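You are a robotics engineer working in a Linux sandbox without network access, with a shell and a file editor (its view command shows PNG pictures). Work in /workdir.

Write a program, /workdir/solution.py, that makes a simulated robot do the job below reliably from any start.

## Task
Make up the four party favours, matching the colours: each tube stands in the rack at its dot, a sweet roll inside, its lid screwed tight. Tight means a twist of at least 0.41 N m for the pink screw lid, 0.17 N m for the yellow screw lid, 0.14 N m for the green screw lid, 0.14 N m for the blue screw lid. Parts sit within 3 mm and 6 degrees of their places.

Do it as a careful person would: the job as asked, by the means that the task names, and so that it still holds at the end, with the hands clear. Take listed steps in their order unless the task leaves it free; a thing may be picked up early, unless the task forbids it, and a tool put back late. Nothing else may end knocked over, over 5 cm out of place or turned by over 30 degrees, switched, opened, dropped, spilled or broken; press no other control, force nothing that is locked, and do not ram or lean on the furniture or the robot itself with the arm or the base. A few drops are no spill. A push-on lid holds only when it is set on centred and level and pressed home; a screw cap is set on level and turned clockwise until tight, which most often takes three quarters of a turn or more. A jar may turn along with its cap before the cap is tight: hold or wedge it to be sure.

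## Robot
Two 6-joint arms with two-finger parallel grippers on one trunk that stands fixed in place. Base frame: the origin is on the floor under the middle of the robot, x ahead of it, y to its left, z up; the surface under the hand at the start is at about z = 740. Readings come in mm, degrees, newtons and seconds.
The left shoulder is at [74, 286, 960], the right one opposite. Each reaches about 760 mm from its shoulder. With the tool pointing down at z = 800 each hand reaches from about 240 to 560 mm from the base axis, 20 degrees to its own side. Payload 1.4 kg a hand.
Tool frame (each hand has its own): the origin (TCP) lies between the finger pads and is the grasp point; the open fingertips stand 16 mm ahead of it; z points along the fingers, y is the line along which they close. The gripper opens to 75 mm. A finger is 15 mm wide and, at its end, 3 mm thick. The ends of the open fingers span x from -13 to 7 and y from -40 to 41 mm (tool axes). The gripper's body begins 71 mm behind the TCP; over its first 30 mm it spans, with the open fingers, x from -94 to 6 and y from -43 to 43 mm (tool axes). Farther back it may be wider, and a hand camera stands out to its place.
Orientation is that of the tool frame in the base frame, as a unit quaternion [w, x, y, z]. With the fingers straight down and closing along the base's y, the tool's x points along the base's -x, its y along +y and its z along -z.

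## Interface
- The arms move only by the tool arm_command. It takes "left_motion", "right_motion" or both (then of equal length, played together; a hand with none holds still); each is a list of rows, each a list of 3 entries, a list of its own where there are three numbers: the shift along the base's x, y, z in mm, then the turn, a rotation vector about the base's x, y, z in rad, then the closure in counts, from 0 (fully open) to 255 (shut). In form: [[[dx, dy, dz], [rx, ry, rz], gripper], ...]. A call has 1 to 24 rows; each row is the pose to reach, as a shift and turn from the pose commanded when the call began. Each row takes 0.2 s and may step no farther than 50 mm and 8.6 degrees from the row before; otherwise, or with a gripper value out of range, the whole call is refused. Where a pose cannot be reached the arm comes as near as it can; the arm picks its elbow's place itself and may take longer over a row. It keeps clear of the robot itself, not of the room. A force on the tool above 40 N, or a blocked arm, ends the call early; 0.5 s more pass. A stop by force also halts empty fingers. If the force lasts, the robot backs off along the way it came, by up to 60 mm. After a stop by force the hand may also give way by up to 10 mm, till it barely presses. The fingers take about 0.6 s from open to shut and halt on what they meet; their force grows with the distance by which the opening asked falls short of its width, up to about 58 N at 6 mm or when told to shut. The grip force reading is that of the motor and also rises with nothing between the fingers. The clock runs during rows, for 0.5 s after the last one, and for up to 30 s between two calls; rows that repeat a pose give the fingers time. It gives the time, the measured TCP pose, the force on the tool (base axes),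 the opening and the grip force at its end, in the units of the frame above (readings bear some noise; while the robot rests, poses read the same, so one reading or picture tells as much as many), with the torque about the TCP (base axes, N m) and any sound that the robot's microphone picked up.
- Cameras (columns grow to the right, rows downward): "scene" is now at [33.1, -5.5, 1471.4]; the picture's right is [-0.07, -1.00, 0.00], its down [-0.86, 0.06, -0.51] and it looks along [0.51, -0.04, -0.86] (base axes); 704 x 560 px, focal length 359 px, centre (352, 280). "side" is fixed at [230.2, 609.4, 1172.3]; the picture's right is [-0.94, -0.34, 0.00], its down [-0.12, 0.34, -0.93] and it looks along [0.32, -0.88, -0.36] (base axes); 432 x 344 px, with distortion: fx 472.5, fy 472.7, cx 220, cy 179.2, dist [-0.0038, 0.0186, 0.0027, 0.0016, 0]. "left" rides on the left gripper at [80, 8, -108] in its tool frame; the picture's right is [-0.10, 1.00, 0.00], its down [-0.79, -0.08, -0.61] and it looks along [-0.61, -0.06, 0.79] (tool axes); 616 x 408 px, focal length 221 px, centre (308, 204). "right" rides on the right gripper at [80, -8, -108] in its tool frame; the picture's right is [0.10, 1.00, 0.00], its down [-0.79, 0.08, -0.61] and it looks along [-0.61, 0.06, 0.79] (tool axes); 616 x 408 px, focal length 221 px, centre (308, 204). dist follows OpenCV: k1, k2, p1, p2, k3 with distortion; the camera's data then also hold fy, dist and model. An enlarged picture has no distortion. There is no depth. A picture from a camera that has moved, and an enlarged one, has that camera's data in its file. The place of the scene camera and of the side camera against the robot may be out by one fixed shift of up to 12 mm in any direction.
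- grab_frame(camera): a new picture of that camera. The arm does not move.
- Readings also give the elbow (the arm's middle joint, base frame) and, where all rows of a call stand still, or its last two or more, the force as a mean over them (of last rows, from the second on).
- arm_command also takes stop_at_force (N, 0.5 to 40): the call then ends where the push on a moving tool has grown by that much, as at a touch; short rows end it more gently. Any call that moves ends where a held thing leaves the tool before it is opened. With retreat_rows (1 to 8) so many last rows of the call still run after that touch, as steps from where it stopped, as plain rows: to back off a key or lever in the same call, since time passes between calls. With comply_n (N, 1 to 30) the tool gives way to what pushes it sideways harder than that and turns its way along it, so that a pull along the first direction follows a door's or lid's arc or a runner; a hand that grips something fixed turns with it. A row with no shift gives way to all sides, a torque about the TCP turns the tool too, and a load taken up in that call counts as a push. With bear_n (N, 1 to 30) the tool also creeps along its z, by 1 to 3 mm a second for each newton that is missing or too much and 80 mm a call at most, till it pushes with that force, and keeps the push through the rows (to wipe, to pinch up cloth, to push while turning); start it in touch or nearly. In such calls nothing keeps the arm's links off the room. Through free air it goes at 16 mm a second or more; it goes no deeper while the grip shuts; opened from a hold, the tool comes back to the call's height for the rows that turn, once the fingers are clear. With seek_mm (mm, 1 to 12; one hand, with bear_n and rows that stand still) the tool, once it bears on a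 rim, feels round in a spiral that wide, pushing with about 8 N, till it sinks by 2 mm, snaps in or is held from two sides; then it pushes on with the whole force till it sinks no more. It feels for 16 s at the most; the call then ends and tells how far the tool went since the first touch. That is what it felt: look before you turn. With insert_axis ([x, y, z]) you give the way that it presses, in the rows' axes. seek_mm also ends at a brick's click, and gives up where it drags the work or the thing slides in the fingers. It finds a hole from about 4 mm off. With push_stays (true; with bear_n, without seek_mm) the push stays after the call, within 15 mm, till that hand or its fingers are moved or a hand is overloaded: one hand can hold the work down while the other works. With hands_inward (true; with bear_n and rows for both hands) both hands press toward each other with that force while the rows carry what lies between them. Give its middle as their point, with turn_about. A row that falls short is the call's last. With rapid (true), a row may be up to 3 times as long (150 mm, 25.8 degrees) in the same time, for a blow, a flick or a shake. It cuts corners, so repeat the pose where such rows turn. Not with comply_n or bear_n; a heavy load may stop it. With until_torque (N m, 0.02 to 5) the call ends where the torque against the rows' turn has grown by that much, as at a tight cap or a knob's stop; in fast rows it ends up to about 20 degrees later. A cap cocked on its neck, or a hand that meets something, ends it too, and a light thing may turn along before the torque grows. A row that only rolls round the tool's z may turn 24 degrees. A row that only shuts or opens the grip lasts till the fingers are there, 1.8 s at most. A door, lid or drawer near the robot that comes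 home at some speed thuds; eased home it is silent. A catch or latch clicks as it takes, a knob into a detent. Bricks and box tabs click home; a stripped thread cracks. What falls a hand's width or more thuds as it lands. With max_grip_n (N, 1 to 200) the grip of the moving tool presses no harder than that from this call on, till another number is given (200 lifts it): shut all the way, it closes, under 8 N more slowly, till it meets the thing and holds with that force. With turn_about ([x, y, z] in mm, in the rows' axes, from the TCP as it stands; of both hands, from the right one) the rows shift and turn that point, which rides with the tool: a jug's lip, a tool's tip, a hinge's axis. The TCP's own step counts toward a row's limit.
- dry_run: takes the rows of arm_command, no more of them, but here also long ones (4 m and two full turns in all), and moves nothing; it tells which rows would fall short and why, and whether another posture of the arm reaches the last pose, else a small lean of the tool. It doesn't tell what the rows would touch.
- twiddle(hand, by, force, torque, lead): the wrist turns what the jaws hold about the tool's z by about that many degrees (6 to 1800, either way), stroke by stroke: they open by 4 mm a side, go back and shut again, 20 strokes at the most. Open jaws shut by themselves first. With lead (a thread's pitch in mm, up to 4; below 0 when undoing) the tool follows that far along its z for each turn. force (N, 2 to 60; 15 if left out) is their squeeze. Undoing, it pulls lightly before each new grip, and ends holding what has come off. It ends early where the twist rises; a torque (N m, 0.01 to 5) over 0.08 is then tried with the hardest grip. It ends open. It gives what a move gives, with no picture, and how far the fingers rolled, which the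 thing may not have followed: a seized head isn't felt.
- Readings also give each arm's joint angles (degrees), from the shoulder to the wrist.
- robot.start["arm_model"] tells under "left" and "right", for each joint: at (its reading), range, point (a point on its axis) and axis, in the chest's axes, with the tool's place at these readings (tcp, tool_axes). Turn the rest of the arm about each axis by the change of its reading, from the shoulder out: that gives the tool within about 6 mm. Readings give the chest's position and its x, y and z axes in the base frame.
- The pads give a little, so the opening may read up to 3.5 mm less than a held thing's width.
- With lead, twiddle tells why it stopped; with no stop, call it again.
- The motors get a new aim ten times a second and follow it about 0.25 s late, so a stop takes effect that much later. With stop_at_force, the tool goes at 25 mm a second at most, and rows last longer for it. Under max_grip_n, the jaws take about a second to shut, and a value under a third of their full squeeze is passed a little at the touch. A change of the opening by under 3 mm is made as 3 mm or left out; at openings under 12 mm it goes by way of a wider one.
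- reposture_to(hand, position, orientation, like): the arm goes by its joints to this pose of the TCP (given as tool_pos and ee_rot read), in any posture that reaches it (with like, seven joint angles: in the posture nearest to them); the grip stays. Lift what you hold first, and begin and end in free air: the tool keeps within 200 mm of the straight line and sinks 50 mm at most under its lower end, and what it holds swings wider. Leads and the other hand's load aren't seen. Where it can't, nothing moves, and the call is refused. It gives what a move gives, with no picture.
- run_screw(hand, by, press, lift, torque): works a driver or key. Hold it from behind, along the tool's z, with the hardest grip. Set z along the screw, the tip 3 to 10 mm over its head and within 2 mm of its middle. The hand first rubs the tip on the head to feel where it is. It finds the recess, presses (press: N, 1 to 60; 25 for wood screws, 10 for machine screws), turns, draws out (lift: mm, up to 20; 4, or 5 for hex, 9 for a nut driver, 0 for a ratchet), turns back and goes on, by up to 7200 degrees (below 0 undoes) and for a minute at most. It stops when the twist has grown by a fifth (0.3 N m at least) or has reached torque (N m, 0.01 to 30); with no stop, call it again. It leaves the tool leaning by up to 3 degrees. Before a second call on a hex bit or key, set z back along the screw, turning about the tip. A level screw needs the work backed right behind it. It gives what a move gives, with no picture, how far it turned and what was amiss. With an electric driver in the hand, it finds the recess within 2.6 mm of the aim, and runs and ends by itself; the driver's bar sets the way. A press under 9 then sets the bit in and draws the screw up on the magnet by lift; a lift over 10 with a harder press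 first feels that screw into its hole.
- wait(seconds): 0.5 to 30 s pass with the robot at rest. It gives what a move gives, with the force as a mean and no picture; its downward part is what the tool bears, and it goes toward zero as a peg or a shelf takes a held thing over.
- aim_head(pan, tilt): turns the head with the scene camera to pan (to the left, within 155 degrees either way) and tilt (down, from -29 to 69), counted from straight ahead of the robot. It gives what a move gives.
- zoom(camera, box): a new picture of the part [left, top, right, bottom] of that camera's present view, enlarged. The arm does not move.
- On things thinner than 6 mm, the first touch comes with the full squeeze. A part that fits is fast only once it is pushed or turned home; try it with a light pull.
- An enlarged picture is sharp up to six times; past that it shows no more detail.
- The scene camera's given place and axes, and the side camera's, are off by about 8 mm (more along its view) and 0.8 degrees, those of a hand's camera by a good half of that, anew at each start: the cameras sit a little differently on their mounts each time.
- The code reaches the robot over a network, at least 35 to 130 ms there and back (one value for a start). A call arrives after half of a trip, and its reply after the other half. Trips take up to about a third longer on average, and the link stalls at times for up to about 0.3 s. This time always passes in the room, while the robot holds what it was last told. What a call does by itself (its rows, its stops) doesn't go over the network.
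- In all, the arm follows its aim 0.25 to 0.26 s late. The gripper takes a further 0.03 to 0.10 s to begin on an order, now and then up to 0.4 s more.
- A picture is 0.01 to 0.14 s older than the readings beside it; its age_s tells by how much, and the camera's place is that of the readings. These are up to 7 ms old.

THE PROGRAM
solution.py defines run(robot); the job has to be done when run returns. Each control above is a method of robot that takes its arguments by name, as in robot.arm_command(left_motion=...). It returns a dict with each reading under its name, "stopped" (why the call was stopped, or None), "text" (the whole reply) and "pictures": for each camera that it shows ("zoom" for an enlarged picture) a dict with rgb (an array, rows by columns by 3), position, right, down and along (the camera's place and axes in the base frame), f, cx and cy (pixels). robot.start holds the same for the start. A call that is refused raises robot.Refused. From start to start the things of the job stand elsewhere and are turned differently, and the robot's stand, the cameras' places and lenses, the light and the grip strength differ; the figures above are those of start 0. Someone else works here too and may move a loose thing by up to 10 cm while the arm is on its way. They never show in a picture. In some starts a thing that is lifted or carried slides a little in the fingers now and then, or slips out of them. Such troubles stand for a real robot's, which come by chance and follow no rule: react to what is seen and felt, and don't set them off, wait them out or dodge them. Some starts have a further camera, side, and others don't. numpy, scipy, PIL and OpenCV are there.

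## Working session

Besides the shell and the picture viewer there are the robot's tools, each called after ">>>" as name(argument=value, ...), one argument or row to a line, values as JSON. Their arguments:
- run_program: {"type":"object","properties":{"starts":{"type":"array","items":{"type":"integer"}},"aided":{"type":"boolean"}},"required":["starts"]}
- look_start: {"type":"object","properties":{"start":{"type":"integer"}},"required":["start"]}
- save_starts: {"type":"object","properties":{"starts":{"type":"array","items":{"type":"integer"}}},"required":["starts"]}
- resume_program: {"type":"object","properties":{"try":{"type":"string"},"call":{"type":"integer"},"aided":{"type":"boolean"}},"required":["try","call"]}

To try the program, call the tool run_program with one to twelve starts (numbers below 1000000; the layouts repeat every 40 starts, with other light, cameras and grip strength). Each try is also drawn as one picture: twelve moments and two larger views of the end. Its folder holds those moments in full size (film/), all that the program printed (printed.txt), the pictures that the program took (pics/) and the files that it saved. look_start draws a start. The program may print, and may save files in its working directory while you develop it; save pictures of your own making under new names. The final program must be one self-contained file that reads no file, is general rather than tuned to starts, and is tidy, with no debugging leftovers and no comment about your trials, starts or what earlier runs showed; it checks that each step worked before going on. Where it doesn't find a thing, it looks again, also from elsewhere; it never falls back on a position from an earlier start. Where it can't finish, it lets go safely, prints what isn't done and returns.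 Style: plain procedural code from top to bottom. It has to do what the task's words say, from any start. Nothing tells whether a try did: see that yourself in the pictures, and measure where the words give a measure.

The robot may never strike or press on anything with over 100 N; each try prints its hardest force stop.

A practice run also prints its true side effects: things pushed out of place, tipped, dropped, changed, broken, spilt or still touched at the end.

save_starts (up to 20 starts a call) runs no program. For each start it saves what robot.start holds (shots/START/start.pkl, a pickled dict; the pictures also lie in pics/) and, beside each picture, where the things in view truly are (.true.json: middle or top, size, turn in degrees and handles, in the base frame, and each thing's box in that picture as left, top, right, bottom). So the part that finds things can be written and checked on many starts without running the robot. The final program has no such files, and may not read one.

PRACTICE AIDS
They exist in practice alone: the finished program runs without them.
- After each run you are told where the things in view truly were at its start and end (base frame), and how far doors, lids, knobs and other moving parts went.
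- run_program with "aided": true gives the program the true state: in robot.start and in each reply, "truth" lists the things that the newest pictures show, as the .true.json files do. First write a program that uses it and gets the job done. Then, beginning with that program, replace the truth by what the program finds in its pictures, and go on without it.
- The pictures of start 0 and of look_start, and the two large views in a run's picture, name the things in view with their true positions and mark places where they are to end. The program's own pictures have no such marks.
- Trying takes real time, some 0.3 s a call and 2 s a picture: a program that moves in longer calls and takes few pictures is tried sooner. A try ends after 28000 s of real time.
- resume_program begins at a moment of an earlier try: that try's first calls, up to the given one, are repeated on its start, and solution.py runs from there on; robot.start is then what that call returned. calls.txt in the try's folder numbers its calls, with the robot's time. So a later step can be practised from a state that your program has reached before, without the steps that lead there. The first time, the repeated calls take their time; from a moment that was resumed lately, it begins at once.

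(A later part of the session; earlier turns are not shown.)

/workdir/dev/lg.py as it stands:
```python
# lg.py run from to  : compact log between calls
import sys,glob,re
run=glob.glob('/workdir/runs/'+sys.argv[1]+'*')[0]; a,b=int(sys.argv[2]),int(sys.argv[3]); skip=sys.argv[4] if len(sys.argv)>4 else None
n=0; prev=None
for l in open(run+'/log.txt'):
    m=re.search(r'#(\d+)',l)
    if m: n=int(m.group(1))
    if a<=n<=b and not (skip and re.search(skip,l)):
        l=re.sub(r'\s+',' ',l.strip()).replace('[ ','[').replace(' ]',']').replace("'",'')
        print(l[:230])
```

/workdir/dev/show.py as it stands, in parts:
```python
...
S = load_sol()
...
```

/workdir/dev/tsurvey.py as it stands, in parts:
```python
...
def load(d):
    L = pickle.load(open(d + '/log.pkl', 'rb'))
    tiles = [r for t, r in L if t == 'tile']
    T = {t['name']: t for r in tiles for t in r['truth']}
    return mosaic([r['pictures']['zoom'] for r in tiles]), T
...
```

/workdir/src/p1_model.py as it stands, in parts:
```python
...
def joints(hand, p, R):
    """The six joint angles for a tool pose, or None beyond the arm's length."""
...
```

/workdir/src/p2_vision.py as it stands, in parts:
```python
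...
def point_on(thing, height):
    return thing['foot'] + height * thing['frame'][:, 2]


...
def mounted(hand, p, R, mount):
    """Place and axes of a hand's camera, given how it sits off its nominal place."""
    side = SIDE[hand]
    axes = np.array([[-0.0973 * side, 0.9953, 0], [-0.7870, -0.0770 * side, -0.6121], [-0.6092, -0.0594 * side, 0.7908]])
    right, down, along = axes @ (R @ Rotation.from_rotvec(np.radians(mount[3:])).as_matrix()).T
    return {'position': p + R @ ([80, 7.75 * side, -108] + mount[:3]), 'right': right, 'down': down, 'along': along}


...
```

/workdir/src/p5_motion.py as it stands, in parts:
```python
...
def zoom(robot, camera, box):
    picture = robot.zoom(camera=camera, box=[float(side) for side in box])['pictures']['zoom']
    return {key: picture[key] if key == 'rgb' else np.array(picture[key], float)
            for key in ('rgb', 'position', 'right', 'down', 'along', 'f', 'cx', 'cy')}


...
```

View /workdir/dev/m.png

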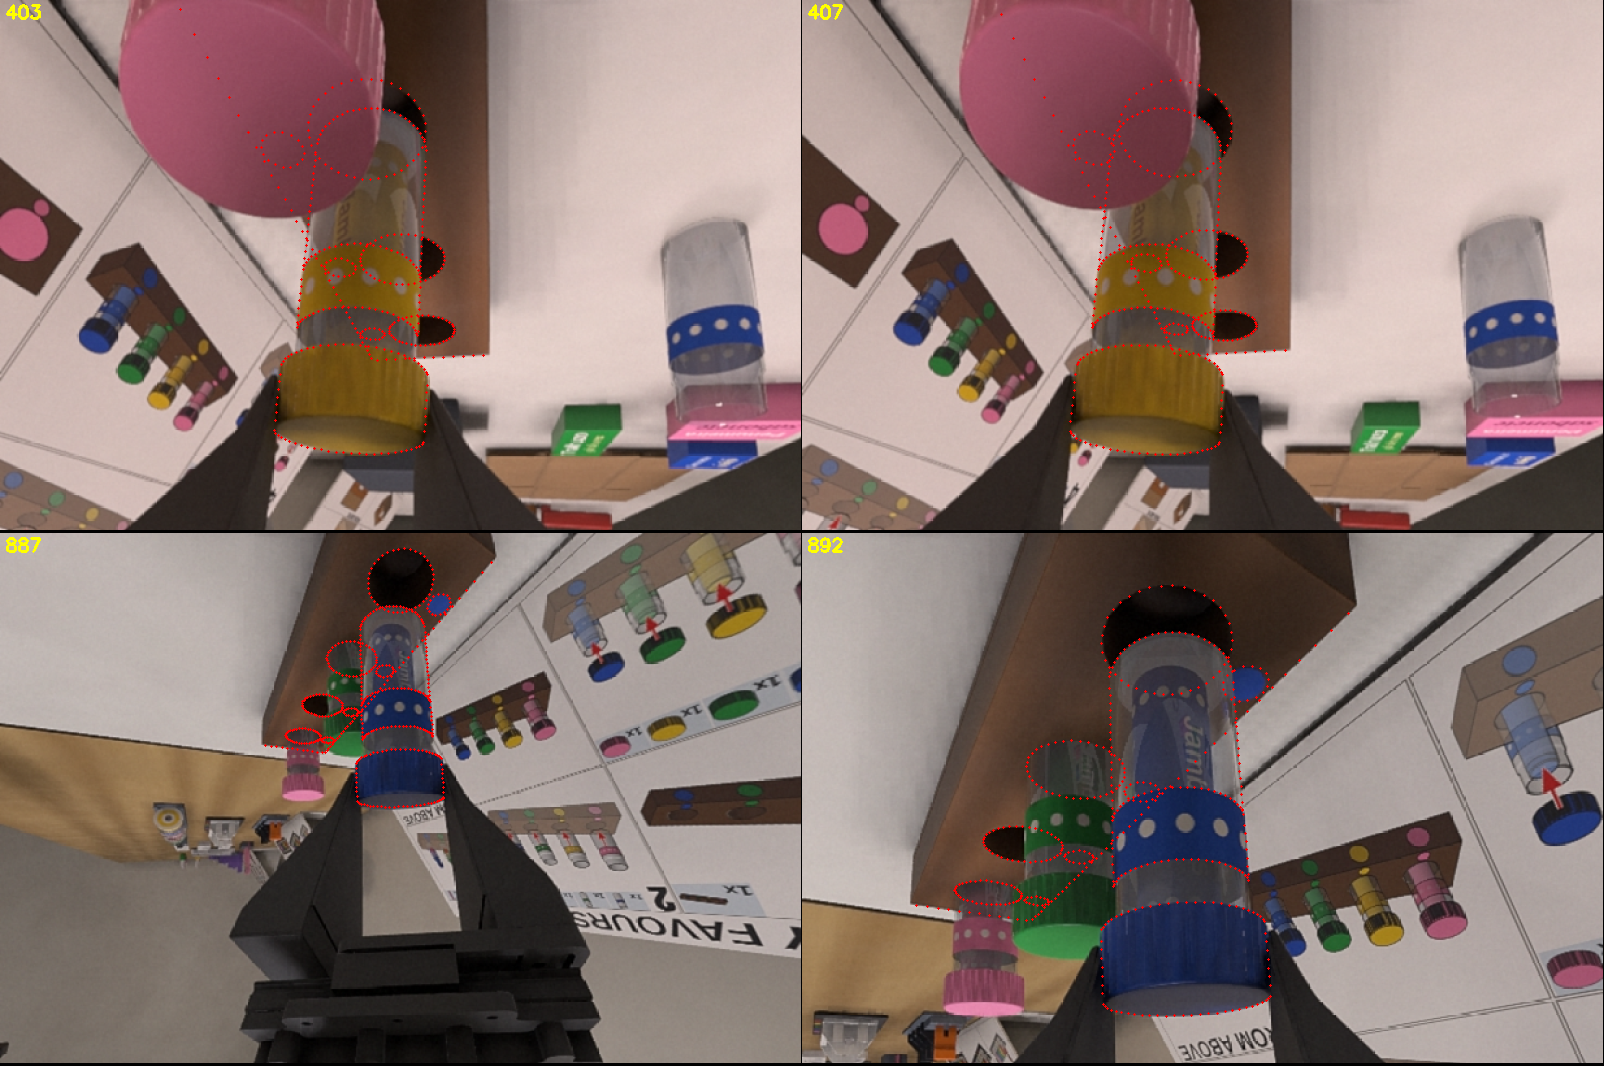

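```bash
cd /workdir/dev; python3 lg.py 021_start40 200 212 '^ *(>|#|true)' | cut -c1-230; python3 lg.py 021_start40 275 282 '^ *(>|#|true)' | cut -c1-230; echo; echo 41; python3 lg.py 021_start41 68 84 '^ *(>|#)' | cut -c1-230;  python3 lg.py 021_start41 296 304 '^ *(>|#)' | cut -c1-230;  python3 lg.py 021_start41 558 616 '^ *(>|both|fit #5[789][0-24-9]|fit #60|#5|#60)' | cut -c1-260
```

```text
fit #201 yellow roll m0.85 q0.75 [303.9 -242.6 754.8] moved [-0.7 1.4 0.8] lean [2.1 5.1] lid [404, -166, 749] y-87 t0 | roll [310, -232, 778] y10 t0 | tube [477, 143, 785] y129 t0
fit #206 yellow roll m0.77 q0.63 [302.4 -241.1 774.1] moved [-0.5 0.2 -0.1] lean [2.3 5.7] lid [404, -166, 749] y-87 t0 | roll [309, -231, 797] y10 t1 | tube [477, 143, 785] y129 t0
fit #210 yellow roll m0.77 q0.62 [471.9 122.5 870.5] moved [3.5 -0.7 -2.4] lean [-1.4 0.6] lid [404, -166, 749] y-87 t0 | roll [469, 126, 907] y46 t5 | tube [477, 143, 785] y129 t0
fit #210 yellow tube m0.17 q0.12 [469.7 134.8 750.5] moved [-2. 2.9 -2.6] lean [1. 1.9] lid [404, -166, 749] y-87 t0 | roll [469, 126, 907] y46 t5 | tube [477, 143, 785] y129 t0
fit #210 yellow tube m0.44 q0.15 [468.4 133.9 751.] moved [-0.3 1.4 0.6] lean [1.4 3.4] lid [404, -166, 749] y-87 t0 | roll [469, 126, 907] y46 t5 | tube [477, 143, 785] y129 t0
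TROUBLE #210 the yellow tube isnt where it was
the yellow tube isnt where it was; looking again
fit #275 yellow lid m0.95 q0.63 [399.6 -174.8 751.9] moved [-0.3 0.5 0.7] lean [0. 0.] lid [404, -166, 749] y-87 t0 | roll [409, 127, 782] y77 t0 | tube [407, 127, 785] y130 t0
fit #277 yellow lid m0.95 q0.40 [397.6 -173.6 751.1] moved [-0.7 0.5 0.9] lean [0. 0.1] lid [404, -166, 749] y-87 t0 | roll [409, 127, 782] y77 t0 | tube [407, 127, 785] y130 t0
fit #277 yellow lid m0.94 q0.39 [397.6 -173.7 751.] moved [-0.8 -0.5 -0.1] lean [0.1 0.1] lid [404, -166, 749] y-87 t0 | roll [409, 127, 782] y77 t0 | tube [407, 127, 785] y130 t0
fit #281 yellow lid m0.85 q0.34 [396.2 -170. 769.8] moved [-0.9 1.6 1.4] lean [0.2 -0.1] lid [400, -166, 766] y-87 t0 | roll [409, 127, 782] y77 t0 | tube [407, 127, 785] y130 t0
fit #281 yellow lid m0.84 q0.34 [396.2 -170. 769.8] moved [0. 0. -0.] lean [0.2 -0.1] lid [400, -166, 766] y-87 t0 | roll [409, 127, 782] y77 t0 | tube [407, 127, 785] y130 t0
TROUBLE #281 the yellow lid isnt where it was

41
fit #69 pink lid m0.77 q0.71 [437. 132.3 841.9] moved [1.9 -0.2 -1.5] lean [0.6 2.2] lid [438, 134, 850] y-72 t0 | roll [435, 136, 782] y76 t0 | tube [436, 135, 785] y-132 t0
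fit #69 pink filled m0.72 q1.08 [434.6 129.2 740.3] moved [-0.4 -0.4 -0.2] lean [0.3 1.9] lid [438, 134, 850] y-72 t0 | roll [435, 136, 782] y76 t0 | tube [436, 135, 785] y-132 t0
both: [1.9 -0.2 11.7]
fit #71 pink lid m0.79 q0.67 [434.4 133.1 835.4] moved [-0.4 0.1 0.5] lean [0.3 1.6] lid [436, 135, 843] y-72 t0 | roll [435, 136, 782] y76 t0 | tube [436, 135, 785] y-132 t0
fit #71 pink filled m0.69 q1.09 [434.7 129.9 740.5] moved [-0.5 -0.3 0.2] lean [0.1 1.8] lid [436, 135, 843] y-72 t0 | roll [435, 136, 782] y76 t0 | tube [436, 135, 785] y-132 t0
both: [-0.5 0.3 4.9]
fit #73 pink lid m0.75 q0.23 [435.5 132.2 828.2] moved [1.1 -0.8 2.1] lean [-0.3 1.8] lid [437, 134, 836] y-71 t7 | roll [435, 137, 782] y76 t1 | tube [435, 135, 785] y-131 t1
fit #73 pink lid m0.75 q0.21 [435.4 132.2 828.3] moved [0.9 -0.6 1.7] lean [-0.3 1.8] lid [437, 134, 836] y-71 t7 | roll [435, 137, 782] y76 t1 | tube [435, 135, 785] y-131 t1
TROUBLE #73 the pink lid isnt where it was
the pink lid isnt where it was; looking again
fit #78 pink lid m0.78 q0.24 [496.3 -46.6 766.5] moved [2.1 -3.4 -3.6] lean [0.1 0.] lid [496, -41, 775] y-108 t10 | roll [436, 136, 782] y76 t0 | tube [436, 135, 785] y-131 t0
fit #78 pink lid m0.77 q0.24 [501. -51.3 761.7] moved [4.9 -5.3 -4.] lean [0.1 -0.] lid [496, -41, 775] y-108 t10 | roll [436, 136, 782] y76 t0 | tube [436, 135, 785] y-131 t0
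TROUBLE #78 the pink lid isnt where it was
fit #300 yellow roll m0.81 q0.50 [469. -123.3 780.5] moved [-1. -0.5 -1.8] lean [-11.7 -6.] lid [444, 39, 749] y-68 t0 | roll [463, -137, 799] y130 t1 | tube [426, 182, 785] y47 t0
fit #300 yellow roll m0.81 q0.47 [469. -123.3 780.5] moved [-0.2 -0.1 -0.] lean [-12. -6.2] lid [444, 39, 749] y-68 t0 | roll [463, -137, 799] y130 t1 | tube [426, 182, 785] y47 t0
fit #304 yellow roll m0.81 q0.61 [427. 186.4 898.] moved [1.2 1.4 -0.7] lean [-2.3 -2.3] lid [444, 39, 749] y-68 t0 | roll [422, 148, 894] y154 t13 | tube [426, 182, 785] y47 t0
fit #304 yellow tube m0.23 q1.02 [444.2 238.1 786.4] moved [0.8 4.1 2.9] lean [-5.2 -7.2] lid [444, 39, 749] y-68 t0 | roll [422, 148, 894] y154 t13 | tube [426, 182, 785] y47 t0
fit #304 yellow tube m0.78 q1.02 [444.1 238. 786.6] moved [-0.1 -0.2 0.2] lean [-5.3 -7.3] lid [444, 39, 749] y-68 t0 | roll [422, 148, 894] y154 t13 | tube [426, 182, 785] y47 t0
both: [-6.6 -37.1 28.4]
TROUBLE #304 the yellow tube isnt where the map has it
the yellow tube isnt where the map has it; looking again
SURVEY #560 drift [-13.6 -10.7 0.] [array([-0.5, -0.7, 0.8]), array([3.7, 23.5, 20.6])] rack [599.6 24.9] p:rac[604 123]1.00 y:cap[447 173]0.80 g:lid[420 -39]0.92,rol[520 -125]0.92,tub[374 104]0.83 b:lid[351 21]0.90,rol[354 -143]0
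true pink lid [604, 125, 832] y-12 t0 | roll [602, 127, 790] y-12 t0 | tube [604, 125, 793] y138 t0
true yellow lid [448, 177, 824] y96 t0 | roll [449, 175, 782] y-5 t180 | tube [448, 177, 785] y-5 t0
true green lid [419, -37, 749] y-145 t0 | roll [519, -124, 778] y-105 t0 | tube [374, 108, 785] y104 t0
true blue lid [351, 24, 749] y-102 t0 | roll [353, -142, 778] y118 t0 | tube [506, 128, 785] y-15 t0
STEP yellow right room 20 capped -> rack [601.1 57.8 748.] tilt 65
fit #564 yellow capped m0.47 q0.48 [460.6 222.6 726.5] moved [25.7 14.6 -2.4] lean [-2.7 -5.6] lid 74.8 lid [448, 177, 824] y96 t0 | roll [449, 175, 782] y-5 t180 | tube [448, 177, 785] y-5 t0
fit #564 yellow capped m0.60 q0.48 [461.1 223.1 726.3] moved [4.7 2.1 7.4] lean [-3. -5.8] lid 75.1 lid [448, 177, 824] y96 t0 | roll [449, 175, 782] y-5 t180 | tube [448, 177, 785] y-5 t0
TROUBLE #564 the yellow capped isnt where the map has it
the yellow capped isnt where the map has it; looking again
SURVEY #568 drift [-13.6 -10.5 0.] [array([-0.6, -1. , 0.8]), array([3.8, 26. , 19.4])] rack [599.6 25.1] p:rac[604 124]1.00 y:cap[447 174]0.80 g:lid[420 -39]0.94,rol[520 -125]0.92,tub[374 105]0.85 b:lid[352 21]0.90,rol[355 -143]0
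true pink lid [604, 125, 832] y-12 t0 | roll [602, 127, 790] y-12 t0 | tube [604, 125, 793] y138 t0
true yellow lid [448, 177, 824] y96 t0 | roll [449, 175, 782] y-5 t180 | tube [448, 177, 785] y-5 t0
true green lid [419, -37, 749] y-145 t0 | roll [519, -124, 778] y-105 t0 | tube [374, 108, 785] y104 t0
true blue lid [351, 24, 749] y-102 t0 | roll [353, -142, 778] y118 t0 | tube [506, 128, 785] y-15 t0
STEP green right room 48 roll -> tube [374.2 105.1 770.] tilt 20
fit #573 green roll m0.87 q0.80 [530.2 -111. 751.4] moved [-2.5 -0.9 2.2] lean [-5.7 -1.6] lid [419, -37, 749] y-145 t0 | roll [519, -124, 778] y-105 t0 | tube [374, 108, 785] y104 t0
fit #583 green roll m0.81 q0.70 [382.8 122.6 873.] moved [-0. -0.2 1.2] lean [-1.5 -2.8] lid [419, -37, 749] y-145 t0 | roll [378, 84, 882] y-81 t7 | tube [374, 108, 785] y104 t0
fit #583 green tube m0.77 q1.14 [392.2 161.7 771.2] moved [-1.4 -1.6 2.8] lean [-5.8 -7.1] lid [419, -37, 749] y-145 t0 | roll [378, 84, 882] y-81 t7 | tube [374, 108, 785] y104 t0
fit #583 green tube m0.82 q1.14 [392.1 161.6 771.3] moved [-0. -0. 0.1] lean [-5.8 -7.1] lid [419, -37, 749] y-145 t0 | roll [378, 84, 882] y-81 t7 | tube [374, 108, 785] y104 t0
TROUBLE #583 the green tube isnt where the map has it
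the green tube isnt where the map has it; looking again
SURVEY #598 drift [-13.4 -10.5 0.] [array([-0.8, -1. , 0.8]), array([6.2, 25.9, 19.4])] rack [599.9 25.2] p:rac[604 124]1.00 y:cap[447 174]0.80 g:lid[420 -39]0.92,rol[524 -123]0.92,tub[374 105]0.84 b:lid[352 21]0.91,rol[355 -143]0
true pink lid [604, 125, 832] y-12 t0 | roll [602, 127, 790] y-12 t0 | tube [604, 125, 793] y138 t0
true yellow lid [448, 177, 824] y96 t0 | roll [449, 175, 782] y-5 t180 | tube [448, 177, 785] y-5 t0
true green lid [419, -37, 749] y-145 t0 | roll [522, -122, 778] y-141 t0 | tube [374, 108, 785] y104 t0
true blue lid [351, 24, 749] y-102 t0 | roll [353, -142, 778] y118 t0 | tube [506, 128, 785] y-15 t0
STEP green right room 36 roll -> tube [374.4 105.2 770.] tilt 20
#610 986.4 r n7 [524.4 -113.1 950.6] err [1.2 -0.9 4.4] 0.4 j6 33 F [-2.4 -1.4 -0.4] Tz -0.06 -0.02 gap 20.2 15.1
#611 991.5 r n22 [377.2 111.4 943.8] err [-1.2 0.2 -2.4] 0.5 j6 -30 F [-2. -2.1 -2.1] Tz -0.02 0.04 gap 20.2 15.7
#612 992.3 r n2 [397.5 135.8 951.] err [12.9 16.7 8.8] 7.7 j6 -31 F [-2.6 -1.5 -2.3] Tz 0.0 0.02 gap 20.2 15.5 right hand out of reach, approached as far as the arm can: row 1 (row 1: the arm cant take that pose from this posture;
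fit #613 green roll m0.75 q0.63 [403.3 146.1 877.4] moved [-0.1 1.7 -0.3] lean [-4.8 -5.9] lid [419, -37, 749] y-145 t0 | roll [394, 103, 882] y-46 t1 | tube [374, 108, 785] y104 t0
fit #613 green tube m0.62 q0.98 [393.5 162.9 772.1] moved [-0.4 -0.6 3.4] lean [-5.1 -6.6] lid [419, -37, 749] y-145 t0 | roll [394, 103, 882] y-46 t1 | tube [374, 108, 785] y104 t0
fit #613 green tube m0.84 q0.98 [393.5 162.8 772.2] moved [-0. -0.1 0.1] lean [-5.1 -6.6] lid [419, -37, 749] y-145 t0 | roll [394, 103, 882] y-46 t1 | tube [374, 108, 785] y104 t0
TROUBLE #613 the green tube isnt where the map has it
the green tube isnt where the map has it; looking again
#614 993.7 r n2 [398.2 134.1 921.4] err [0.7 -1.7 -29.6] 3.1 j6 -31 F [-5.5 -7.4 -5.] Tz 0.0 0.01 gap 20.2 15.4 stopped in row 2 (right hand): the force on the tool passed its limit at 40 N (the readings are from after the stop); 
TROUBLE #614 the right hand was stopped: stopped in row 2 (right hand): the force on the tool passed its limit at 40 N (the readings are from after the stop); the commanded pose is now the measured one
the right hand was stopped: stopped in row 2 (right hand): the force on the tool passed its limit at 40 N (the readings are from after the stop); the commanded pose is now the measured one; looking again
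#615 994.9 r n2 [399.6 134. 919.3] err [1.4 -0.1 -4.9] 0.5 j6 -31 F [-5.1 -6.2 -8.5] Tz 0.02 0.02 gap 20.2 15.2 stopped in row 2 (right hand): the force on the tool passed its limit at 40 N (the readings are from after the stop); 
TROUBLE #615 the right hand was stopped: stopped in row 2 (right hand): the force on the tool passed its limit at 40 N (the readings are from after the stop); the commanded pose is now the measured one
the right hand was stopped: stopped in row 2 (right hand): the force on the tool passed its limit at 40 N (the readings are from after the stop); the commanded pose is now the measured one; looking again
#616 995.9 r n2 [402.1 137.1 932.5] err [2.5 3.1 8.4] 2.3 j6 -31 F [-3.2 -4.4 -1.6] Tz 0.0 0.0 gap 20.2 15.2
```

```bash
cd /workdir/dev; cat > off.py <<'EOF'
# true-vs-seen offsets of standing things for each hand, with the camera pose
import pickle,sys,glob,re,numpy as np
from show import S
np.set_printoptions(precision=1,suppress=True,linewidth=200)
N={'tube':'banded tube','filled':'banded tube','capped':'banded tube','roll':'sweet roll','lid':'screw lid'}
def data(run):
    log,H=pickle.load(open(run+'/fits.pkl','rb'))
    hands={}
    for l in open(run+'/calls.txt'):
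        m=re.match(r'\s*(\d+).*zoom.*(left|right)',l)
        if m: hands[int(m.group(1))]=m.group(2)
    out=[]
    for call,cam,exp,seen,q,truth in log:
        if seen['kind'] in('rack',) or q<0.6 or call not in hands: continue
        t=truth.get(seen['colour']+' '+N[seen['kind']])
        if not t or t['call']!=call or t['tilt'] not in (0,180): continue
        h={'lid':9,'roll':38}.get(seen['kind'],45)
        hand=hands[call]; m=S.mounted(hand,np.zeros(3),np.eye(3),H[hand]['mount'])
        A=np.array([cam[k] for k in('right','down','along')]).T; B=np.array([m[k] for k in('right','down','along')]).T
        R=A@np.linalg.inv(B); u,_,vt=np.linalg.svd(R); R=u@vt; p=cam['position']-R@m['position']
        out.append(dict(call=call,hand=hand,p=p,R=R,kind=seen['kind'],seen=S.point_on(seen,h),axis=seen['frame'][:,2],true=np.array(t['centre']),q=q))
    return out
if __name__=='__main__':
    run=glob.glob('/workdir/runs/'+sys.argv[1]+'*')[0]; last=None
    for d in data(run):
        if d['hand']==sys.argv[2] and d['kind']!='lid' and (last is None or np.linalg.norm(d['p']-last)>50):
            last=d['p']; print(d['call'],d['kind'],d['p'].round(),'q',S.joints(d['hand'],d['p'],d['R']),'off',d['seen']-d['true'],'lean',np.degrees(d['axis'][:2]))
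EOF
head -12 ../runs/021_start41/calls.txt | cut -c1-150; python3 off.py 021_start41 right; python3 lg.py 021_start41 0 12 | cut -c1-200 | head -14
```

```text
1 1.0 s arm_command
2 4.0 s arm_command
3 4.1 s zoom
4 7.2 s arm_command
5 8.2 s arm_command
6 11.3 s arm_command
7 11.4 s zoom
8 14.4 s arm_command
9 15.6 s aim_head
10 15.8 s grab_frame
11 15.9 s zoom
12 16.0 s zoom
#1 1.0 r n2 [320.3 -95.9 967.6] err [0. 0.1 0.1] 0.0 j6 33 F [0.5 0.3 1.] Tz 0.0 -0.01 gap 75.0 0.2
#2 4.0 r n12 [269.1 -229.8 980.5] err [-0.9 0.2 0.5] 0.3 j6 -26 F [1.5 1.6 1.3] Tz 0.02 0.01 gap 75.0 0.0
#4 7.2 r n12 [252.2 -430.2 1018.6] err [2.2 -0.2 -1.4] 0.6 j6 -29 F [-1.3 0.9 -2.] Tz 0.0 0.0 gap 75.0 0.0
#5 8.2 l n2 [300.1 145.3 967.3] err [-0.1 0. 0.] 0.0 j6 28 F [0. -1. -0.3] Tz -0.03 0.02 gap 75.0 0.1
#6 11.3 l n12 [271.3 229.3 979.3] err [1.3 -0.7 -0.7] 0.5 j6 -26 F [1.3 -1.3 1.] Tz -0.01 -0.01 gap 75.0 0.1
#8 14.4 l n12 [250.6 432. 1021.3] err [0.6 2. 1.3] 0.4 j6 -29 F [-1.5 -0.5 -0.8] Tz 0.02 0.02 gap 75.0 0.0
SURVEY #12 drift [0. 0. 0.] [array([0., 0., 0.]), array([0., 0., 0.])] rack [613.2 35.6] p:lid[508 -30]0.79,rol[505 -180]0.91,tub[449 142]0.84 y:lid[458 47]0.93,rol[477 -128]0.84,tub[526 212]0.79 g:li
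STEP pink right room 18 roll -> tube [449.7 142.9 770.] tilt 40
> approach
```

```bash
cd /workdir/dev; python3 - <<'EOF'
s=open('off.py').read()
a=s.index("    for l in open(run+'/calls.txt')"); b=s.index("    out=[]")
s=s[:a]+'''    last=None
    for l in open(run+'/log.txt'):
        m=re.match(r'\\s*#(\\d+) \\S+ ([lr]) ',l)
        if m: last={'l':'left','r':'right'}[m.group(2)]
        m=re.match(r'\\s*fit #(\\d+)',l)
        if m: hands[int(m.group(1))]=last
'''+s[b:]
open('off.py','w').write(s)
EOF
python3 off.py 021_start41 right; python3 off.py 021_start41 left | head -12
```

```text
15 roll [ 500. -182.  869.] q [ 15.5  21.3 111.9   6.9  92.1   2.7] off [ 5.5  7.6 16.4] lean [-7.  -1.4]
26 tube [438. 141. 949.] q [49.7 47.3 50.8 43.4 91.2  1.4] off [ 2.1 30.9 22. ] lean [-4.2 -4.8]
291 roll [ 462. -121.  888.] q [ 23.9  16.3 114.1   9.6  89.8  -0.1] off [ 6.  12.9 18. ] lean [-6.9 -2.8]
304 tube [422. 182. 976.] q [53.8 60.9 19.5 59.7 93.8  4.1] off [14.1 50.5 45.8] lean [-5.2 -7.2]
503 capped [432. 190. 908.] q [53.8 46.3 68.1 15.4 94.6  3.5] off [-3.6 27.1 25.1] lean [-3.7 -5.4]
521 capped [596.  67. 898.] q [31.7 53.1 61.9  9.9 76.6 -9.7] off [-0.7 13.6 24.7] lean [-4.4 -3.1]
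571 roll [ 520. -100.  890.] q [23.6 45.7 61.2 53.2 90.  -0.8] off [10.  14.   9.6] lean [-6.  -1.9]
583 tube [382. 121. 949.] q [52.5 57.7 25.9 74.3 90.9  4.1] off [13.6 48.1 30.6] lean [-5.8 -7.1]
601 roll [529. -98. 888.] q [ 24.3  50.9  51.9  60.9 101.3  34.4] off [12.  14.2  8.9] lean [-6.5 -1.4]
613 tube [398. 136. 951.] q [ 51.   62.8  16.2  76.2  78.2 -31. ] off [15.5 49.7 31.6] lean [-5.1 -6.6]
633 roll [531. -98. 889.] q [ 23.   25.9 106.2  -1.8  89.1  -0.8] off [ 2.9 12.4 20.7] lean [-7.7 -3.4]
645 tube [374. 118. 955.] q [54.5 23.5 93.1 14.7 95.5  3.6] off [-1.7 32.5 22.8] lean [-3.1 -4.7]
66 filled [428. 133. 879.] q [24.6 23.8 98.7 37.9 90.5  0.5] off [-0.3 -3.   0.5] lean [0.2 1.8]
222 capped [604. 125. 881.] q [17.9 55.  49.  46.  91.7  5.7] off [ 1.2 -2.1  1.9] lean [0.3 1.6]
267 tube [510. 203. 885.] q [12.1 46.2 60.6 63.3 89.9 -0.4] off [ 4.1 -4.9 -6.5] lean [0.1 2.3]
349 roll [ 438. -116.  869.] q [47.8 52.2 56.8 40.9 89.9  0. ] off [-0.6 -3.3  5.4] lean [0.  3.2]
360 tube [424. 177. 944.] q [ 17.9   7.8 106.7  36.   86.7  -5. ] off [ 2.2 -5.2 -0.3] lean [-0.2  1.8]
395 filled [423. 176. 876.] q [19.4 38.  77.6 64.9 89.9 -4.6] off [ 0.1 -3.5 -0.4] lean [0.2 2. ]
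```

```bash
cd /workdir/dev; cat > off2.py <<'EOF'
from off import *
import pickle
D={}
for run in sorted(glob.glob('/workdir/runs/021_*')):
    ds=data(run)
    for hand in S.SIDE:
        last=None; rows=[]
        for d in ds:
            if d['hand']==hand and abs(d['true'][2]-{'lid':749,'roll':778}.get(d['kind'],785))<1.5 and (last is None or np.linalg.norm(d['p']-last)>60) and S.joints(hand,d['p'],d['R']) is not None:
                last=d['p']; rows.append(d)
        D[run[-2:],hand]=rows
        o=np.array([d['seen']-d['true'] for d in rows]); l=np.array([np.degrees(np.arccos(d['axis'][2])) for d in rows if d['kind']!='lid'])
        print(run[-2:],hand,len(rows),'min',o.min(0),'max',o.max(0),'lean %.1f-%.1f'%(l.min(),l.max()))
pickle.dump(D,open('offs.pkl','wb'))
EOF
python3 off2.py; python3 - <<'EOF'
import pickle,numpy as np
s=pickle.load(open('/workdir/shots/0/start.pkl','rb')); m=s['arm_model']['right']
print(m)
EOF
```

```text
40 left 8 min [ -5.8 -10.6   2.6] max [ 4.8 -4.4 13.9] lean 0.9-5.1
40 right 16 min [-2.3 -5.2 -8.1] max [3.6 1.  1.7] lean 0.5-1.8
41 left 10 min [-2.7 -5.2 -6.5] max [ 4.1 -2.7  5.4] lean 1.7-3.2
41 right 11 min [-3.6  7.6  8.9] max [15.5 50.5 45.8] lean 5.7-9.2
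42 left 9 min [-4.6 -0.7 -1.6] max [2.2 1.8 0.8] lean 0.4-1.4
42 right 15 min [-4.1  1.  -0. ] max [1.  4.3 3.8] lean 0.7-1.7
43 left 9 min [-0.8 -2.7  0.4] max [1.1 0.3 3.6] lean 0.2-1.0
43 right 12 min [-4.9 -3.  -4.6] max [1.1 2.3 4.6] lean 1.5-2.6
44 left 7 min [-3.3  6.7 -6.5] max [ 6.3 12.5  1.9] lean 2.1-3.5
44 right 1 min [  85.8 -173.3  -57.6] max [  85.8 -173.3  -57.6] lean 1.8-1.8
45 left 6 min [-1.3 -3.1  0.1] max [ 1.  -0.4  2.3] lean 0.2-0.5
45 right 15 min [-10.6  -1.5   2. ] max [-0.9 14.  10.3] lean 1.0-3.3
46 left 5 min [ -2.2 -11.1   1.1] max [ 1.4 -8.   4.8] lean 2.3-2.9
46 right 23 min [-1.1  1.1 -9.8] max [ 3.7 15.6  8.5] lean 0.5-2.4
47 left 14 min [  2.1 -14.1 -85.2] max [52.8  8.6  4.2] lean 3.7-6.1
47 right 12 min [-3.7  1.3  0.4] max [0.3 7.  6.9] lean 0.2-2.1
{'at': [-41.57, 4.2, 0.0, 88.84, 86.66, 90.42, -41.4], 'range': [[-148.0, 173.0], [-88.0, 118.0], [0.0, 0.0], [2.0, 175.0], [-88.0, 88.0], [2.0, 178.0], [-118.0, 118.0]], 'point': [[60.0, -300.0, -40.9], [75.0, -313.3, 0.0], [75.0, -313.3, 0.0], [89.5, -326.1, 263.3], [274.9, -490.6, 310.2], [304.7, -517.0, 236.4], [275.1, -491.1, 200.9]], 'axis': [[0.0, 0.0, 1.0], [0.6636, 0.7481, 0.0], [0.0, 0.0, 0.0], [0.6636, 0.7481, 0.0], [0.6636, 0.7481, 0.0], [-0.7481, 0.6636, -0.0052], [-0.001, -0.0089, -1.0]], 'slides': [False, False, False, False, False, False, False], 'tcp': [231.0, -492.2, 69.9], 'tool_axes': [[-1.0, 0.003, 0.001], [0.003, 1.0, -0.0089], [-0.001, -0.0089, -1.0]]}
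```

```bash
cd /workdir/dev; python3 lg.py 021_start44 0 80 '^ *(>|#|true|both)' | cut -c1-190 | sed 's/| roll.*//' | awk 'NR<14 || NR>36'; python3 lg.py 021_start44 385 420 '^ *(>|#|true|both)' | cut -c1-200
```

```text
SURVEY #12 drift [0. 0. 0.] [array([0., 0., 0.]), array([0., 0., 0.])] rack [570.9 -27.8] p:lid[432 -118]0.81,rol[358 -86]0.64,tub[343 136]0.61 y:lid[463 39]0.91,rol[333 -169]0.59,tub[498 25
STEP pink left room 43 roll -> tube [343.5 136.9 770.] tilt 10
fit #15 pink roll m0.78 q0.87 [364.7 -75.8 741.9] moved [-1.1 1.3 2.9] lean [0.8 -1.9] lid [437, -122, 749] y-18 t0 
fit #15 pink roll m0.84 q0.87 [364.7 -75.8 741.9] moved [0. -0. -0.1] lean [0.8 -1.9] lid [437, -122, 749] y-18 t0 
fit #17 pink roll m0.82 q0.91 [366.8 -75.8 742.1] moved [-0.1 -0.3 -0.3] lean [0.7 -1.7] lid [437, -122, 749] y-18 t0 
fit #22 pink roll m0.80 q0.68 [367.7 -75.4 763.] moved [0.1 0.5 0.5] lean [-0.3 -1.9] lid [437, -122, 749] y-18 t0 
fit #25 pink roll m0.84 q0.90 [351.4 145.1 862.2] moved [0.7 -0.7 -1.4] lean [-0.1 0.8] lid [437, -122, 749] y-18 t0 
fit #25 pink tube m0.87 q0.96 [344.8 151.1 738.4] moved [0.4 -0.1 -1.7] lean [2.4 -2.] lid [437, -122, 749] y-18 t0 
fit #28 pink roll m0.81 q0.80 [348.9 149.1 839.8] moved [-0.3 0.1 0.4] lean [2.4 -2.] lid [437, -122, 749] y-18 t0 
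fit #28 pink tube m0.82 q1.00 [344.6 149.2 738.7] moved [0.1 0.1 -0.] lean [2.4 -2.2] lid [437, -122, 749] y-18 t0 
fit #30 pink roll m0.83 q0.85 [347.7 144.6 834.1] moved [0. 0. 0.] lean [2.7 -2.2] lid [437, -122, 749] y-18 t0 
fit #30 pink tube m0.82 q1.02 [345.6 148.8 739.] moved [0.1 0.2 -0.1] lean [2.4 -2.1] lid [437, -122, 749] y-18 t0 
fit #32 pink roll m0.80 q0.80 [349.8 144.9 833.7] moved [0. -0. -0.1] lean [2.4 -2.1] lid [437, -122, 749] y-18 t0 
fit #69 pink lid m0.72 q0.40 [401.4 125.2 807.5] moved [0.3 -0.1 -0.1] lean [-1.4 -0.9] lid [366, 128, 839] y-20 t7 
fit #69 pink filled m0.66 q1.17 [350.1 148.6 733.8] moved [1.7 -0.8 -2.4] lean [9. -6.1] lid [366, 128, 839] y-20 t7 
SURVEY #75 drift [6.9 9.7 -0.] [array([0. , 0. , -3.8]), array([0., 0., 0.])] rack [577.8 -18.] p:cap[406 -30]0.41 y:lid[472 47]0.87,rol[340 -159]0.58,tub[505 263]0.62 g:lid[291 -70]0.92,rol
STEP pink right room 8 screw
fit #79 pink capped m0.70 q0.72 [438.8 -38.2 682.4] moved [-6.8 7.7 -43.2] lean [-1.3 1.2] lid 65.5 lid [432, -45, 749] y-39 t180 
fit #79 pink capped m0.95 q0.63 [438.3 -35.8 680.1] moved [-0.1 0.7 -2.2] lean [-0.9 -0.6] lid 67.7 lid [432, -45, 749] y-39 t180 
TROUBLE #79 the pink capped isnt where the map has it
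the pink capped isnt where the map has it; looking again
SURVEY #390 drift [7.2 6.3 -0.] [array([-0.2, 0.2, -2.6]), array([31.1, -3.6, -57.6])] rack [578.2 -21.4] p:lid[510 -44]0.79,fil[353 141]0.52 y:rac[573 11]1.00 g:lid[291 -73]0.91,rol[458 -196]0.60,tub
STEP green right room 60 roll -> tube [422. 45. 770.] tilt 20
fit #393 green roll m0.42 q0.25 [512.1 -170.3 691.2] moved [2.1 0.5 -11.] lean [0.8 2.9]
fit #393 green roll m0.47 q0.34 [499.2 -178.4 703.6] moved [-15.8 -9. 13.1] lean [-4.1 -0.3]
TROUBLE #393 the green roll isnt where it was
the green roll isnt where it was; looking again
SURVEY #397 drift [7.2 6.3 -0.] [array([-0.2, 0.2, -2.6]), array([31.1, -3.6, -57.6])] rack [578.2 -21.4] p:lid[510 -44]0.78,fil[353 141]0.52 y:rac[573 11]1.00 g:lid[291 -73]0.91,rol[458 -196]0.61,tub
STEP green right room 51 roll -> tube [422. 45. 770.] tilt 20
fit #400 green roll m0.45 q0.30 [469.2 -211. 696.9] moved [-11.6 4.8 18.3] lean [-3.3 1.7]
fit #400 green roll m0.58 q0.20 [466. -208.5 698.3] moved [-1.7 0.3 2.] lean [-1.7 0.2]
TROUBLE #400 the green roll isnt where it was
the green roll isnt where it was; looking again
SURVEY #404 drift [7.2 6.3 -0.] [array([-0.2, 0.2, -2.6]), array([31.1, -3.6, -57.6])] rack [578.2 -21.5] p:lid[510 -44]0.78,fil[353 141]0.55 y:rac[573 11]1.00 g:lid[291 -73]0.90,rol[458 -196]0.61,tub
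STEP green left room 22 roll -> tube [422.1 45. 770.] tilt 50
fit #408 green roll m0.84 q0.93 [460.9 -195.7 733.2] moved [2.2 -3. -1.] lean [-0.6 -1.]
fit #410 green roll m0.85 q0.70 [460. -198.7 733.2] moved [0.4 -1.2 -0.7] lean [-0.8 -0.7]
fit #416 green roll m0.79 q0.68 [459.2 -198.1 752.6] moved [-0.1 0.5 -0.2] lean [-1.5 0.2]
fit #419 green roll m0.78 q0.67 [422.1 45.1 856.9] moved [1.3 -1.1 1.2] lean [3.1 -2.5]
fit #419 green tube m0.00 q0.00 [432.8 93.7 711.1] moved [0. 0. 0.] lean [-0. 0.]
fit #419 green tube m0.00 q0.00 [422.2 91.6 704.4] moved [0. 0. 0.] lean [-0. 0.]
TROUBLE #419 the green tube isnt where it was
the green tube isnt where it was; looking again
```

```bash
cd /workdir/dev; python3 lg.py 021_start44 52 75 '^ *(>|true)' | cut -c1-215 | sed 's/| roll.*|/|/'; python3 show.py 021_start44 3 0.85 59 61 63 65 67 69
```

```text
#52 73.8 l n2 [440.1 -109.6 756.9] err [1.1 1.3 -0.4] 0.1 j6 22 F [0. 0.1 1.2] Tz 0.06 0.0 gap 57.1 0.1 {stop_at_force: 20}
#53 75.6 l n3 [440.2 -109.9 755.5] err [0.1 -0.3 -1.4] 0.0 j6 22 F [-1.3 0.7 0.8] Tz 0.03 0.02 gap 40.1 28.3 {max_grip_n: 30}
#54 77.0 l n4 [439.3 -108.2 775.6] err [-0.9 1.7 -1.9] 0.0 j6 22 F [1.3 -1.3 -0.7] Tz -0.01 -0.03 gap 40.1 28.3
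fit #55 pink lid m0.84 q0.40 [444.2 -109.8 755.1] moved [2. 0.1 -1.1] lean [-0. -0.2] lid [437, -117, 768] y-18 t0 | tube [350, 137, 785] y176 t0
fit #55 pink lid m0.85 q0.41 [444.1 -109.8 755.] moved [-0.1 0. -0.] lean [-0. -0.3] lid [437, -117, 768] y-18 t0 | tube [350, 137, 785] y176 t0
#56 78.9 l n6 [439.9 -110.9 854.9] err [0.6 -2.7 -0.7] 0.2 j6 22 F [0.7 -0.2 -1.7] Tz -0.02 0.0 gap 40.1 28.6
#57 82.9 l n17 [349.3 147.7 878.] err [-0.6 1.3 3.2] 0.6 j6 4 F [1.1 -1.7 -0.1] Tz 0.01 0.02 gap 40.1 28.3
fit #58 pink lid m0.88 q0.67 [354.4 145.2 857.5] moved [0.1 -0.8 0.] lean [-0.5 -0.1] lid [349, 140, 874] y-17 t2 | tube [350, 137, 785] y176 t0
fit #58 pink filled m0.68 q1.07 [348.3 149.5 733.6] moved [-2.9 1.6 0.7] lean [2.3 -2.6] lid [349, 140, 874] y-17 t2 | tube [350, 137, 785] y176 t0
both: [1.2 1.4 34.2]
#59 84.4 l n4 [349.6 151.6 858.] err [-0. -0.1 -0.9] 0.1 j6 3 F [0.1 -0.6 0.6] Tz 0.0 0.04 gap 40.1 28.1
#60 86.1 l n6 [347.3 147.9 855.7] err [0. 0.6 -0.2] 0.6 j6 3 F [1. 0.6 0.5] Tz -0.01 0.01 gap 40.1 28.5
fit #61 pink lid m0.84 q0.77 [348.2 148. 837.6] moved [-4.7 1.8 2.4] lean [2.3 -2.7] lid [348, 141, 852] y-18 t1 | tube [350, 137, 785] y176 t0
fit #61 pink filled m0.69 q1.13 [348.4 147.1 733.1] moved [0.3 -0.3 -1.1] lean [2.1 -2.6] lid [348, 141, 852] y-18 t1 | tube [350, 137, 785] y176 t0
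both: [-4. 5.6 14.2]
#62 88.0 l n6 [350.4 142.6 853.8] err [-0.7 0.2 0.7] 0.1 j6 4 F [0. 1. -1.6] Tz -0.03 -0.04 gap 40.1 27.8
fit #63 pink lid m0.88 q0.73 [351.5 142.6 835.6] moved [0.1 -0.1 -0.1] lean [2. -2.7] lid [351, 136, 850] y-18 t2 | tube [350, 137, 785] y176 t0
fit #63 pink filled m0.67 q1.13 [348.8 147.5 733.9] moved [-0.7 -0.2 -0.] lean [2. -2.7] lid [351, 136, 850] y-18 t2 | tube [350, 137, 785] y176 t0
both: [-0.9 -0.2 11.9]
#64 89.9 l n6 [351.2 142.6 845.8] err [0.1 -0.5 -0.6] 0.2 j6 4 F [0.1 0.4 1.1] Tz -0.01 0.02 gap 40.1 28.4
fit #65 pink lid m0.86 q0.69 [352. 142.8 827.8] moved [-0.3 0.2 0.2] lean [2.1 -2.7] lid [352, 136, 842] y-17 t1 | tube [350, 137, 785] y176 t0
fit #65 pink filled m0.65 q1.14 [348.9 146.7 733.5] moved [0.6 0.1 -0.4] lean [2.1 -2.6] lid [352, 136, 842] y-17 t1 | tube [350, 137, 785] y176 t0
both: [-0.4 0.4 4.5]
#66 91.8 l n6 [358.8 139.2 840.8] err [8. -3.9 6.5] 2.1 j6 4 F [-1.5 0.7 8.4] Tz -0.02 0.01 gap 40.1 27.8
fit #67 pink lid m0.81 q0.39 [370.1 135.3 818.1] moved [9.6 -3.5 -5.7] lean [0.3 -1.7] lid [359, 131, 839] y-19 t4 | tube [353, 135, 785] y176 t4
fit #67 pink lid m0.78 q0.53 [376.4 133.8 815.4] moved [6.9 -0.6 -2.7] lean [0.3 -1.7] lid [359, 131, 839] y-19 t4 | tube [353, 135, 785] y176 t4
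fit #67 pink filled m0.66 q1.17 [349.9 148. 733.3] moved [1.5 -1.2 -2.9] lean [5.3 -4.5] lid [359, 131, 839] y-19 t4 | tube [353, 135, 785] y176 t4
both: [18.8 -7.6 -4.9]
#68 93.3 l n4 [365.5 136.9 839.5] err [7.2 -2.7 3.8] 2.0 j6 4 F [-2.4 0.2 11.5] Tz 0.02 0.0 gap 40.1 28.2
fit #69 pink lid m0.71 q0.41 [401.2 125.3 807.6] moved [17.2 -5.8 -7.2] lean [-1.4 -0.8] lid [366, 128, 839] y-20 t7 | tube [357, 134, 786] y175 t7
fit #69 pink lid m0.72 q0.40 [401.4 125.2 807.5] moved [0.3 -0.1 -0.1] lean [-1.4 -0.9] lid [366, 128, 839] y-20 t7 | tube [357, 134, 786] y175 t7
fit #69 pink filled m0.66 q1.17 [350.1 148.6 733.8] moved [1.7 -0.8 -2.4] lean [9. -6.1] lid [366, 128, 839] y-20 t7 | tube [357, 134, 786] y175 t7
both: [38.6 -15. -7.1]
#70 94.6 l n2 [353.5 143.3 830.6] err [-12. 6.4 -8.9] 3.2 j6 4 F [0.9 -0.9 0.1] Tz 0.0 0.0 gap 53.0 0.0
#71 96.2 l n5 [350.7 143.8 869.5] err [-2.8 0.5 -1.8] 0.6 j6 4 F [1. -0.7 -1.] Tz -0.03 -0.01 gap 53.0 0.1
#72 97.8 l n5 [351.8 144.4 910.3] err [1.1 0.6 0.8] 0.2 j6 4 F [0.4 -0.4 -1.9] Tz -0.02 -0.01 gap 53.0 0.1
#73 100.9 l n13 [250.4 427.4 1019.1] err [0.4 -2.6 -0.9] 0.6 j6 -29 F [-1.2 -1.2 -0.4] Tz 0.0 0.0 gap 53.0 0.2
SURVEY #75 drift [6.9 9.7 -0.] [array([0. , 0. , -3.8]), array([0., 0., 0.])] rack [577.8 -18.] p:cap[406 -30]0.41 y:lid[472 47]0.87,rol[340 -159]0.58,tub[505 263]0.62 g:lid[291 -70]0.92,rol[457 -193]0.61,tub[440 29
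STEP pink right room 8 screwTraceback (most recent call last):
  File "/workdir/dev/show.py", line 23, in <module>
    im = picture(run, c)[:, :, ::-1].copy()
         ~~~~~~~^^^^^^^^
  File "/workdir/dev/show.py", line 15, in picture
    return cv2.imread(zoom_files(run)[call])[:, :, ::-1].copy()
                      ~~~~~~~~~~~~~~~^^^^^^
KeyError: 59
```

View /workdir/dev/m.png

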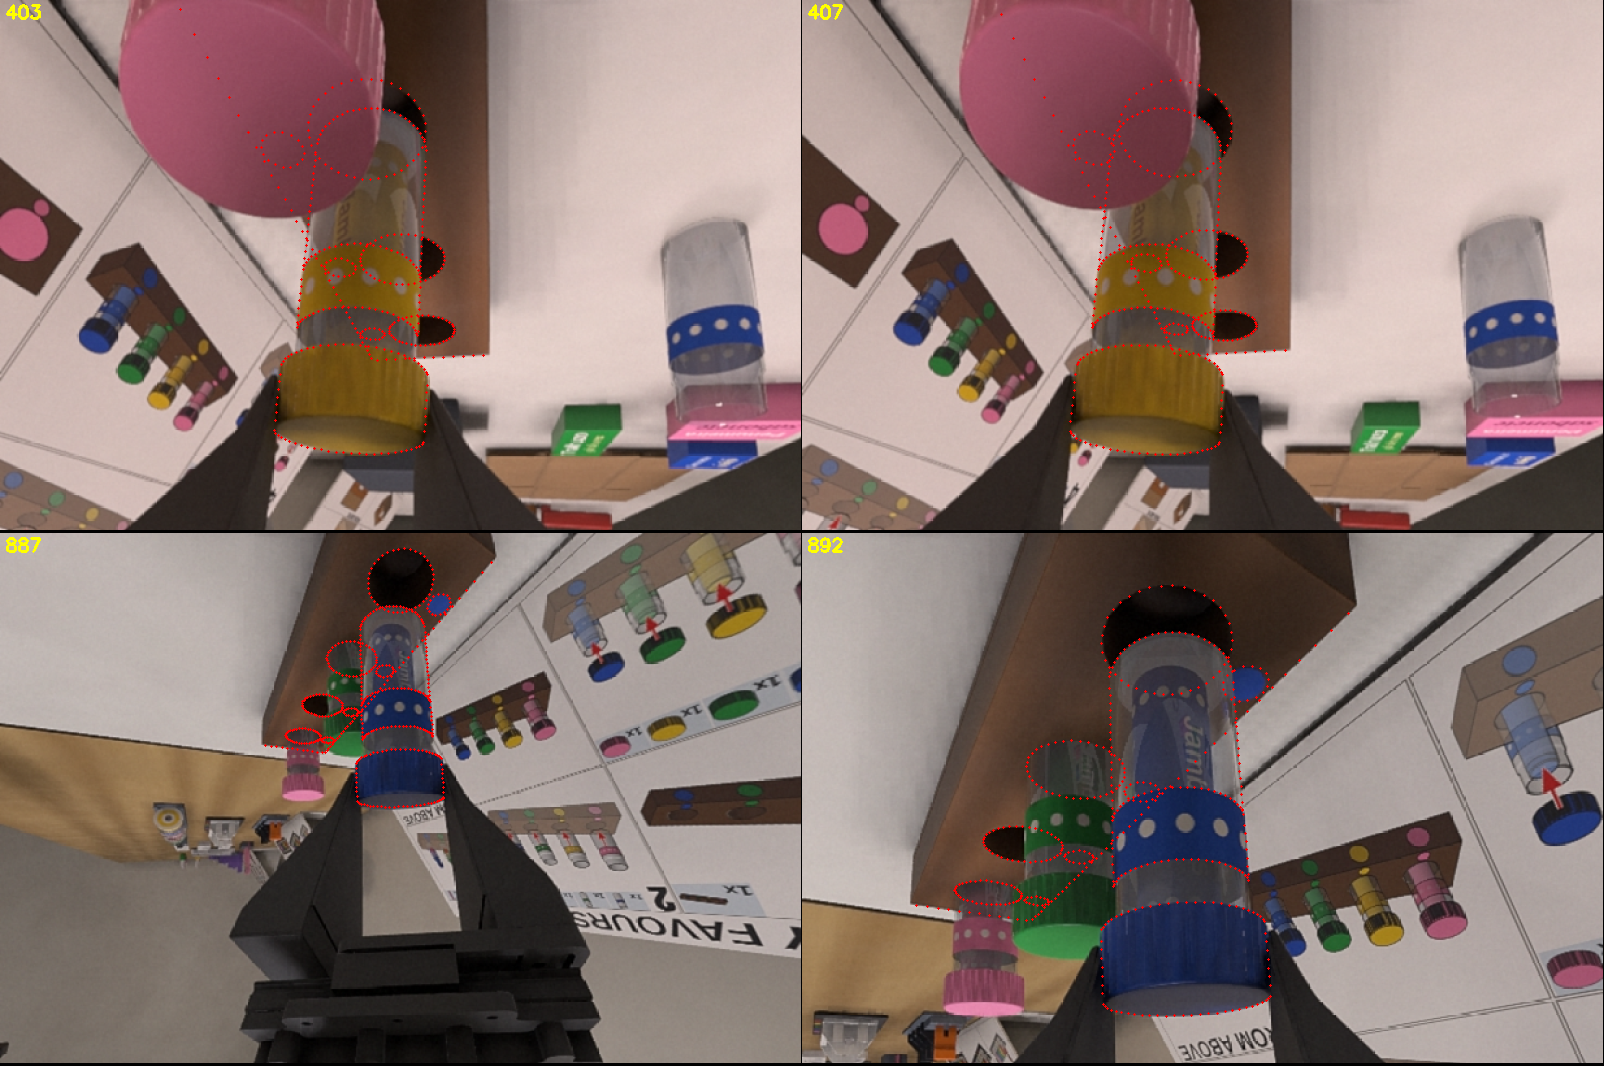

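```bash
cd /workdir/dev; python3 show.py 021_start44 3 0.85 49 55 58 61 65 67
```

```text
(no output)
```

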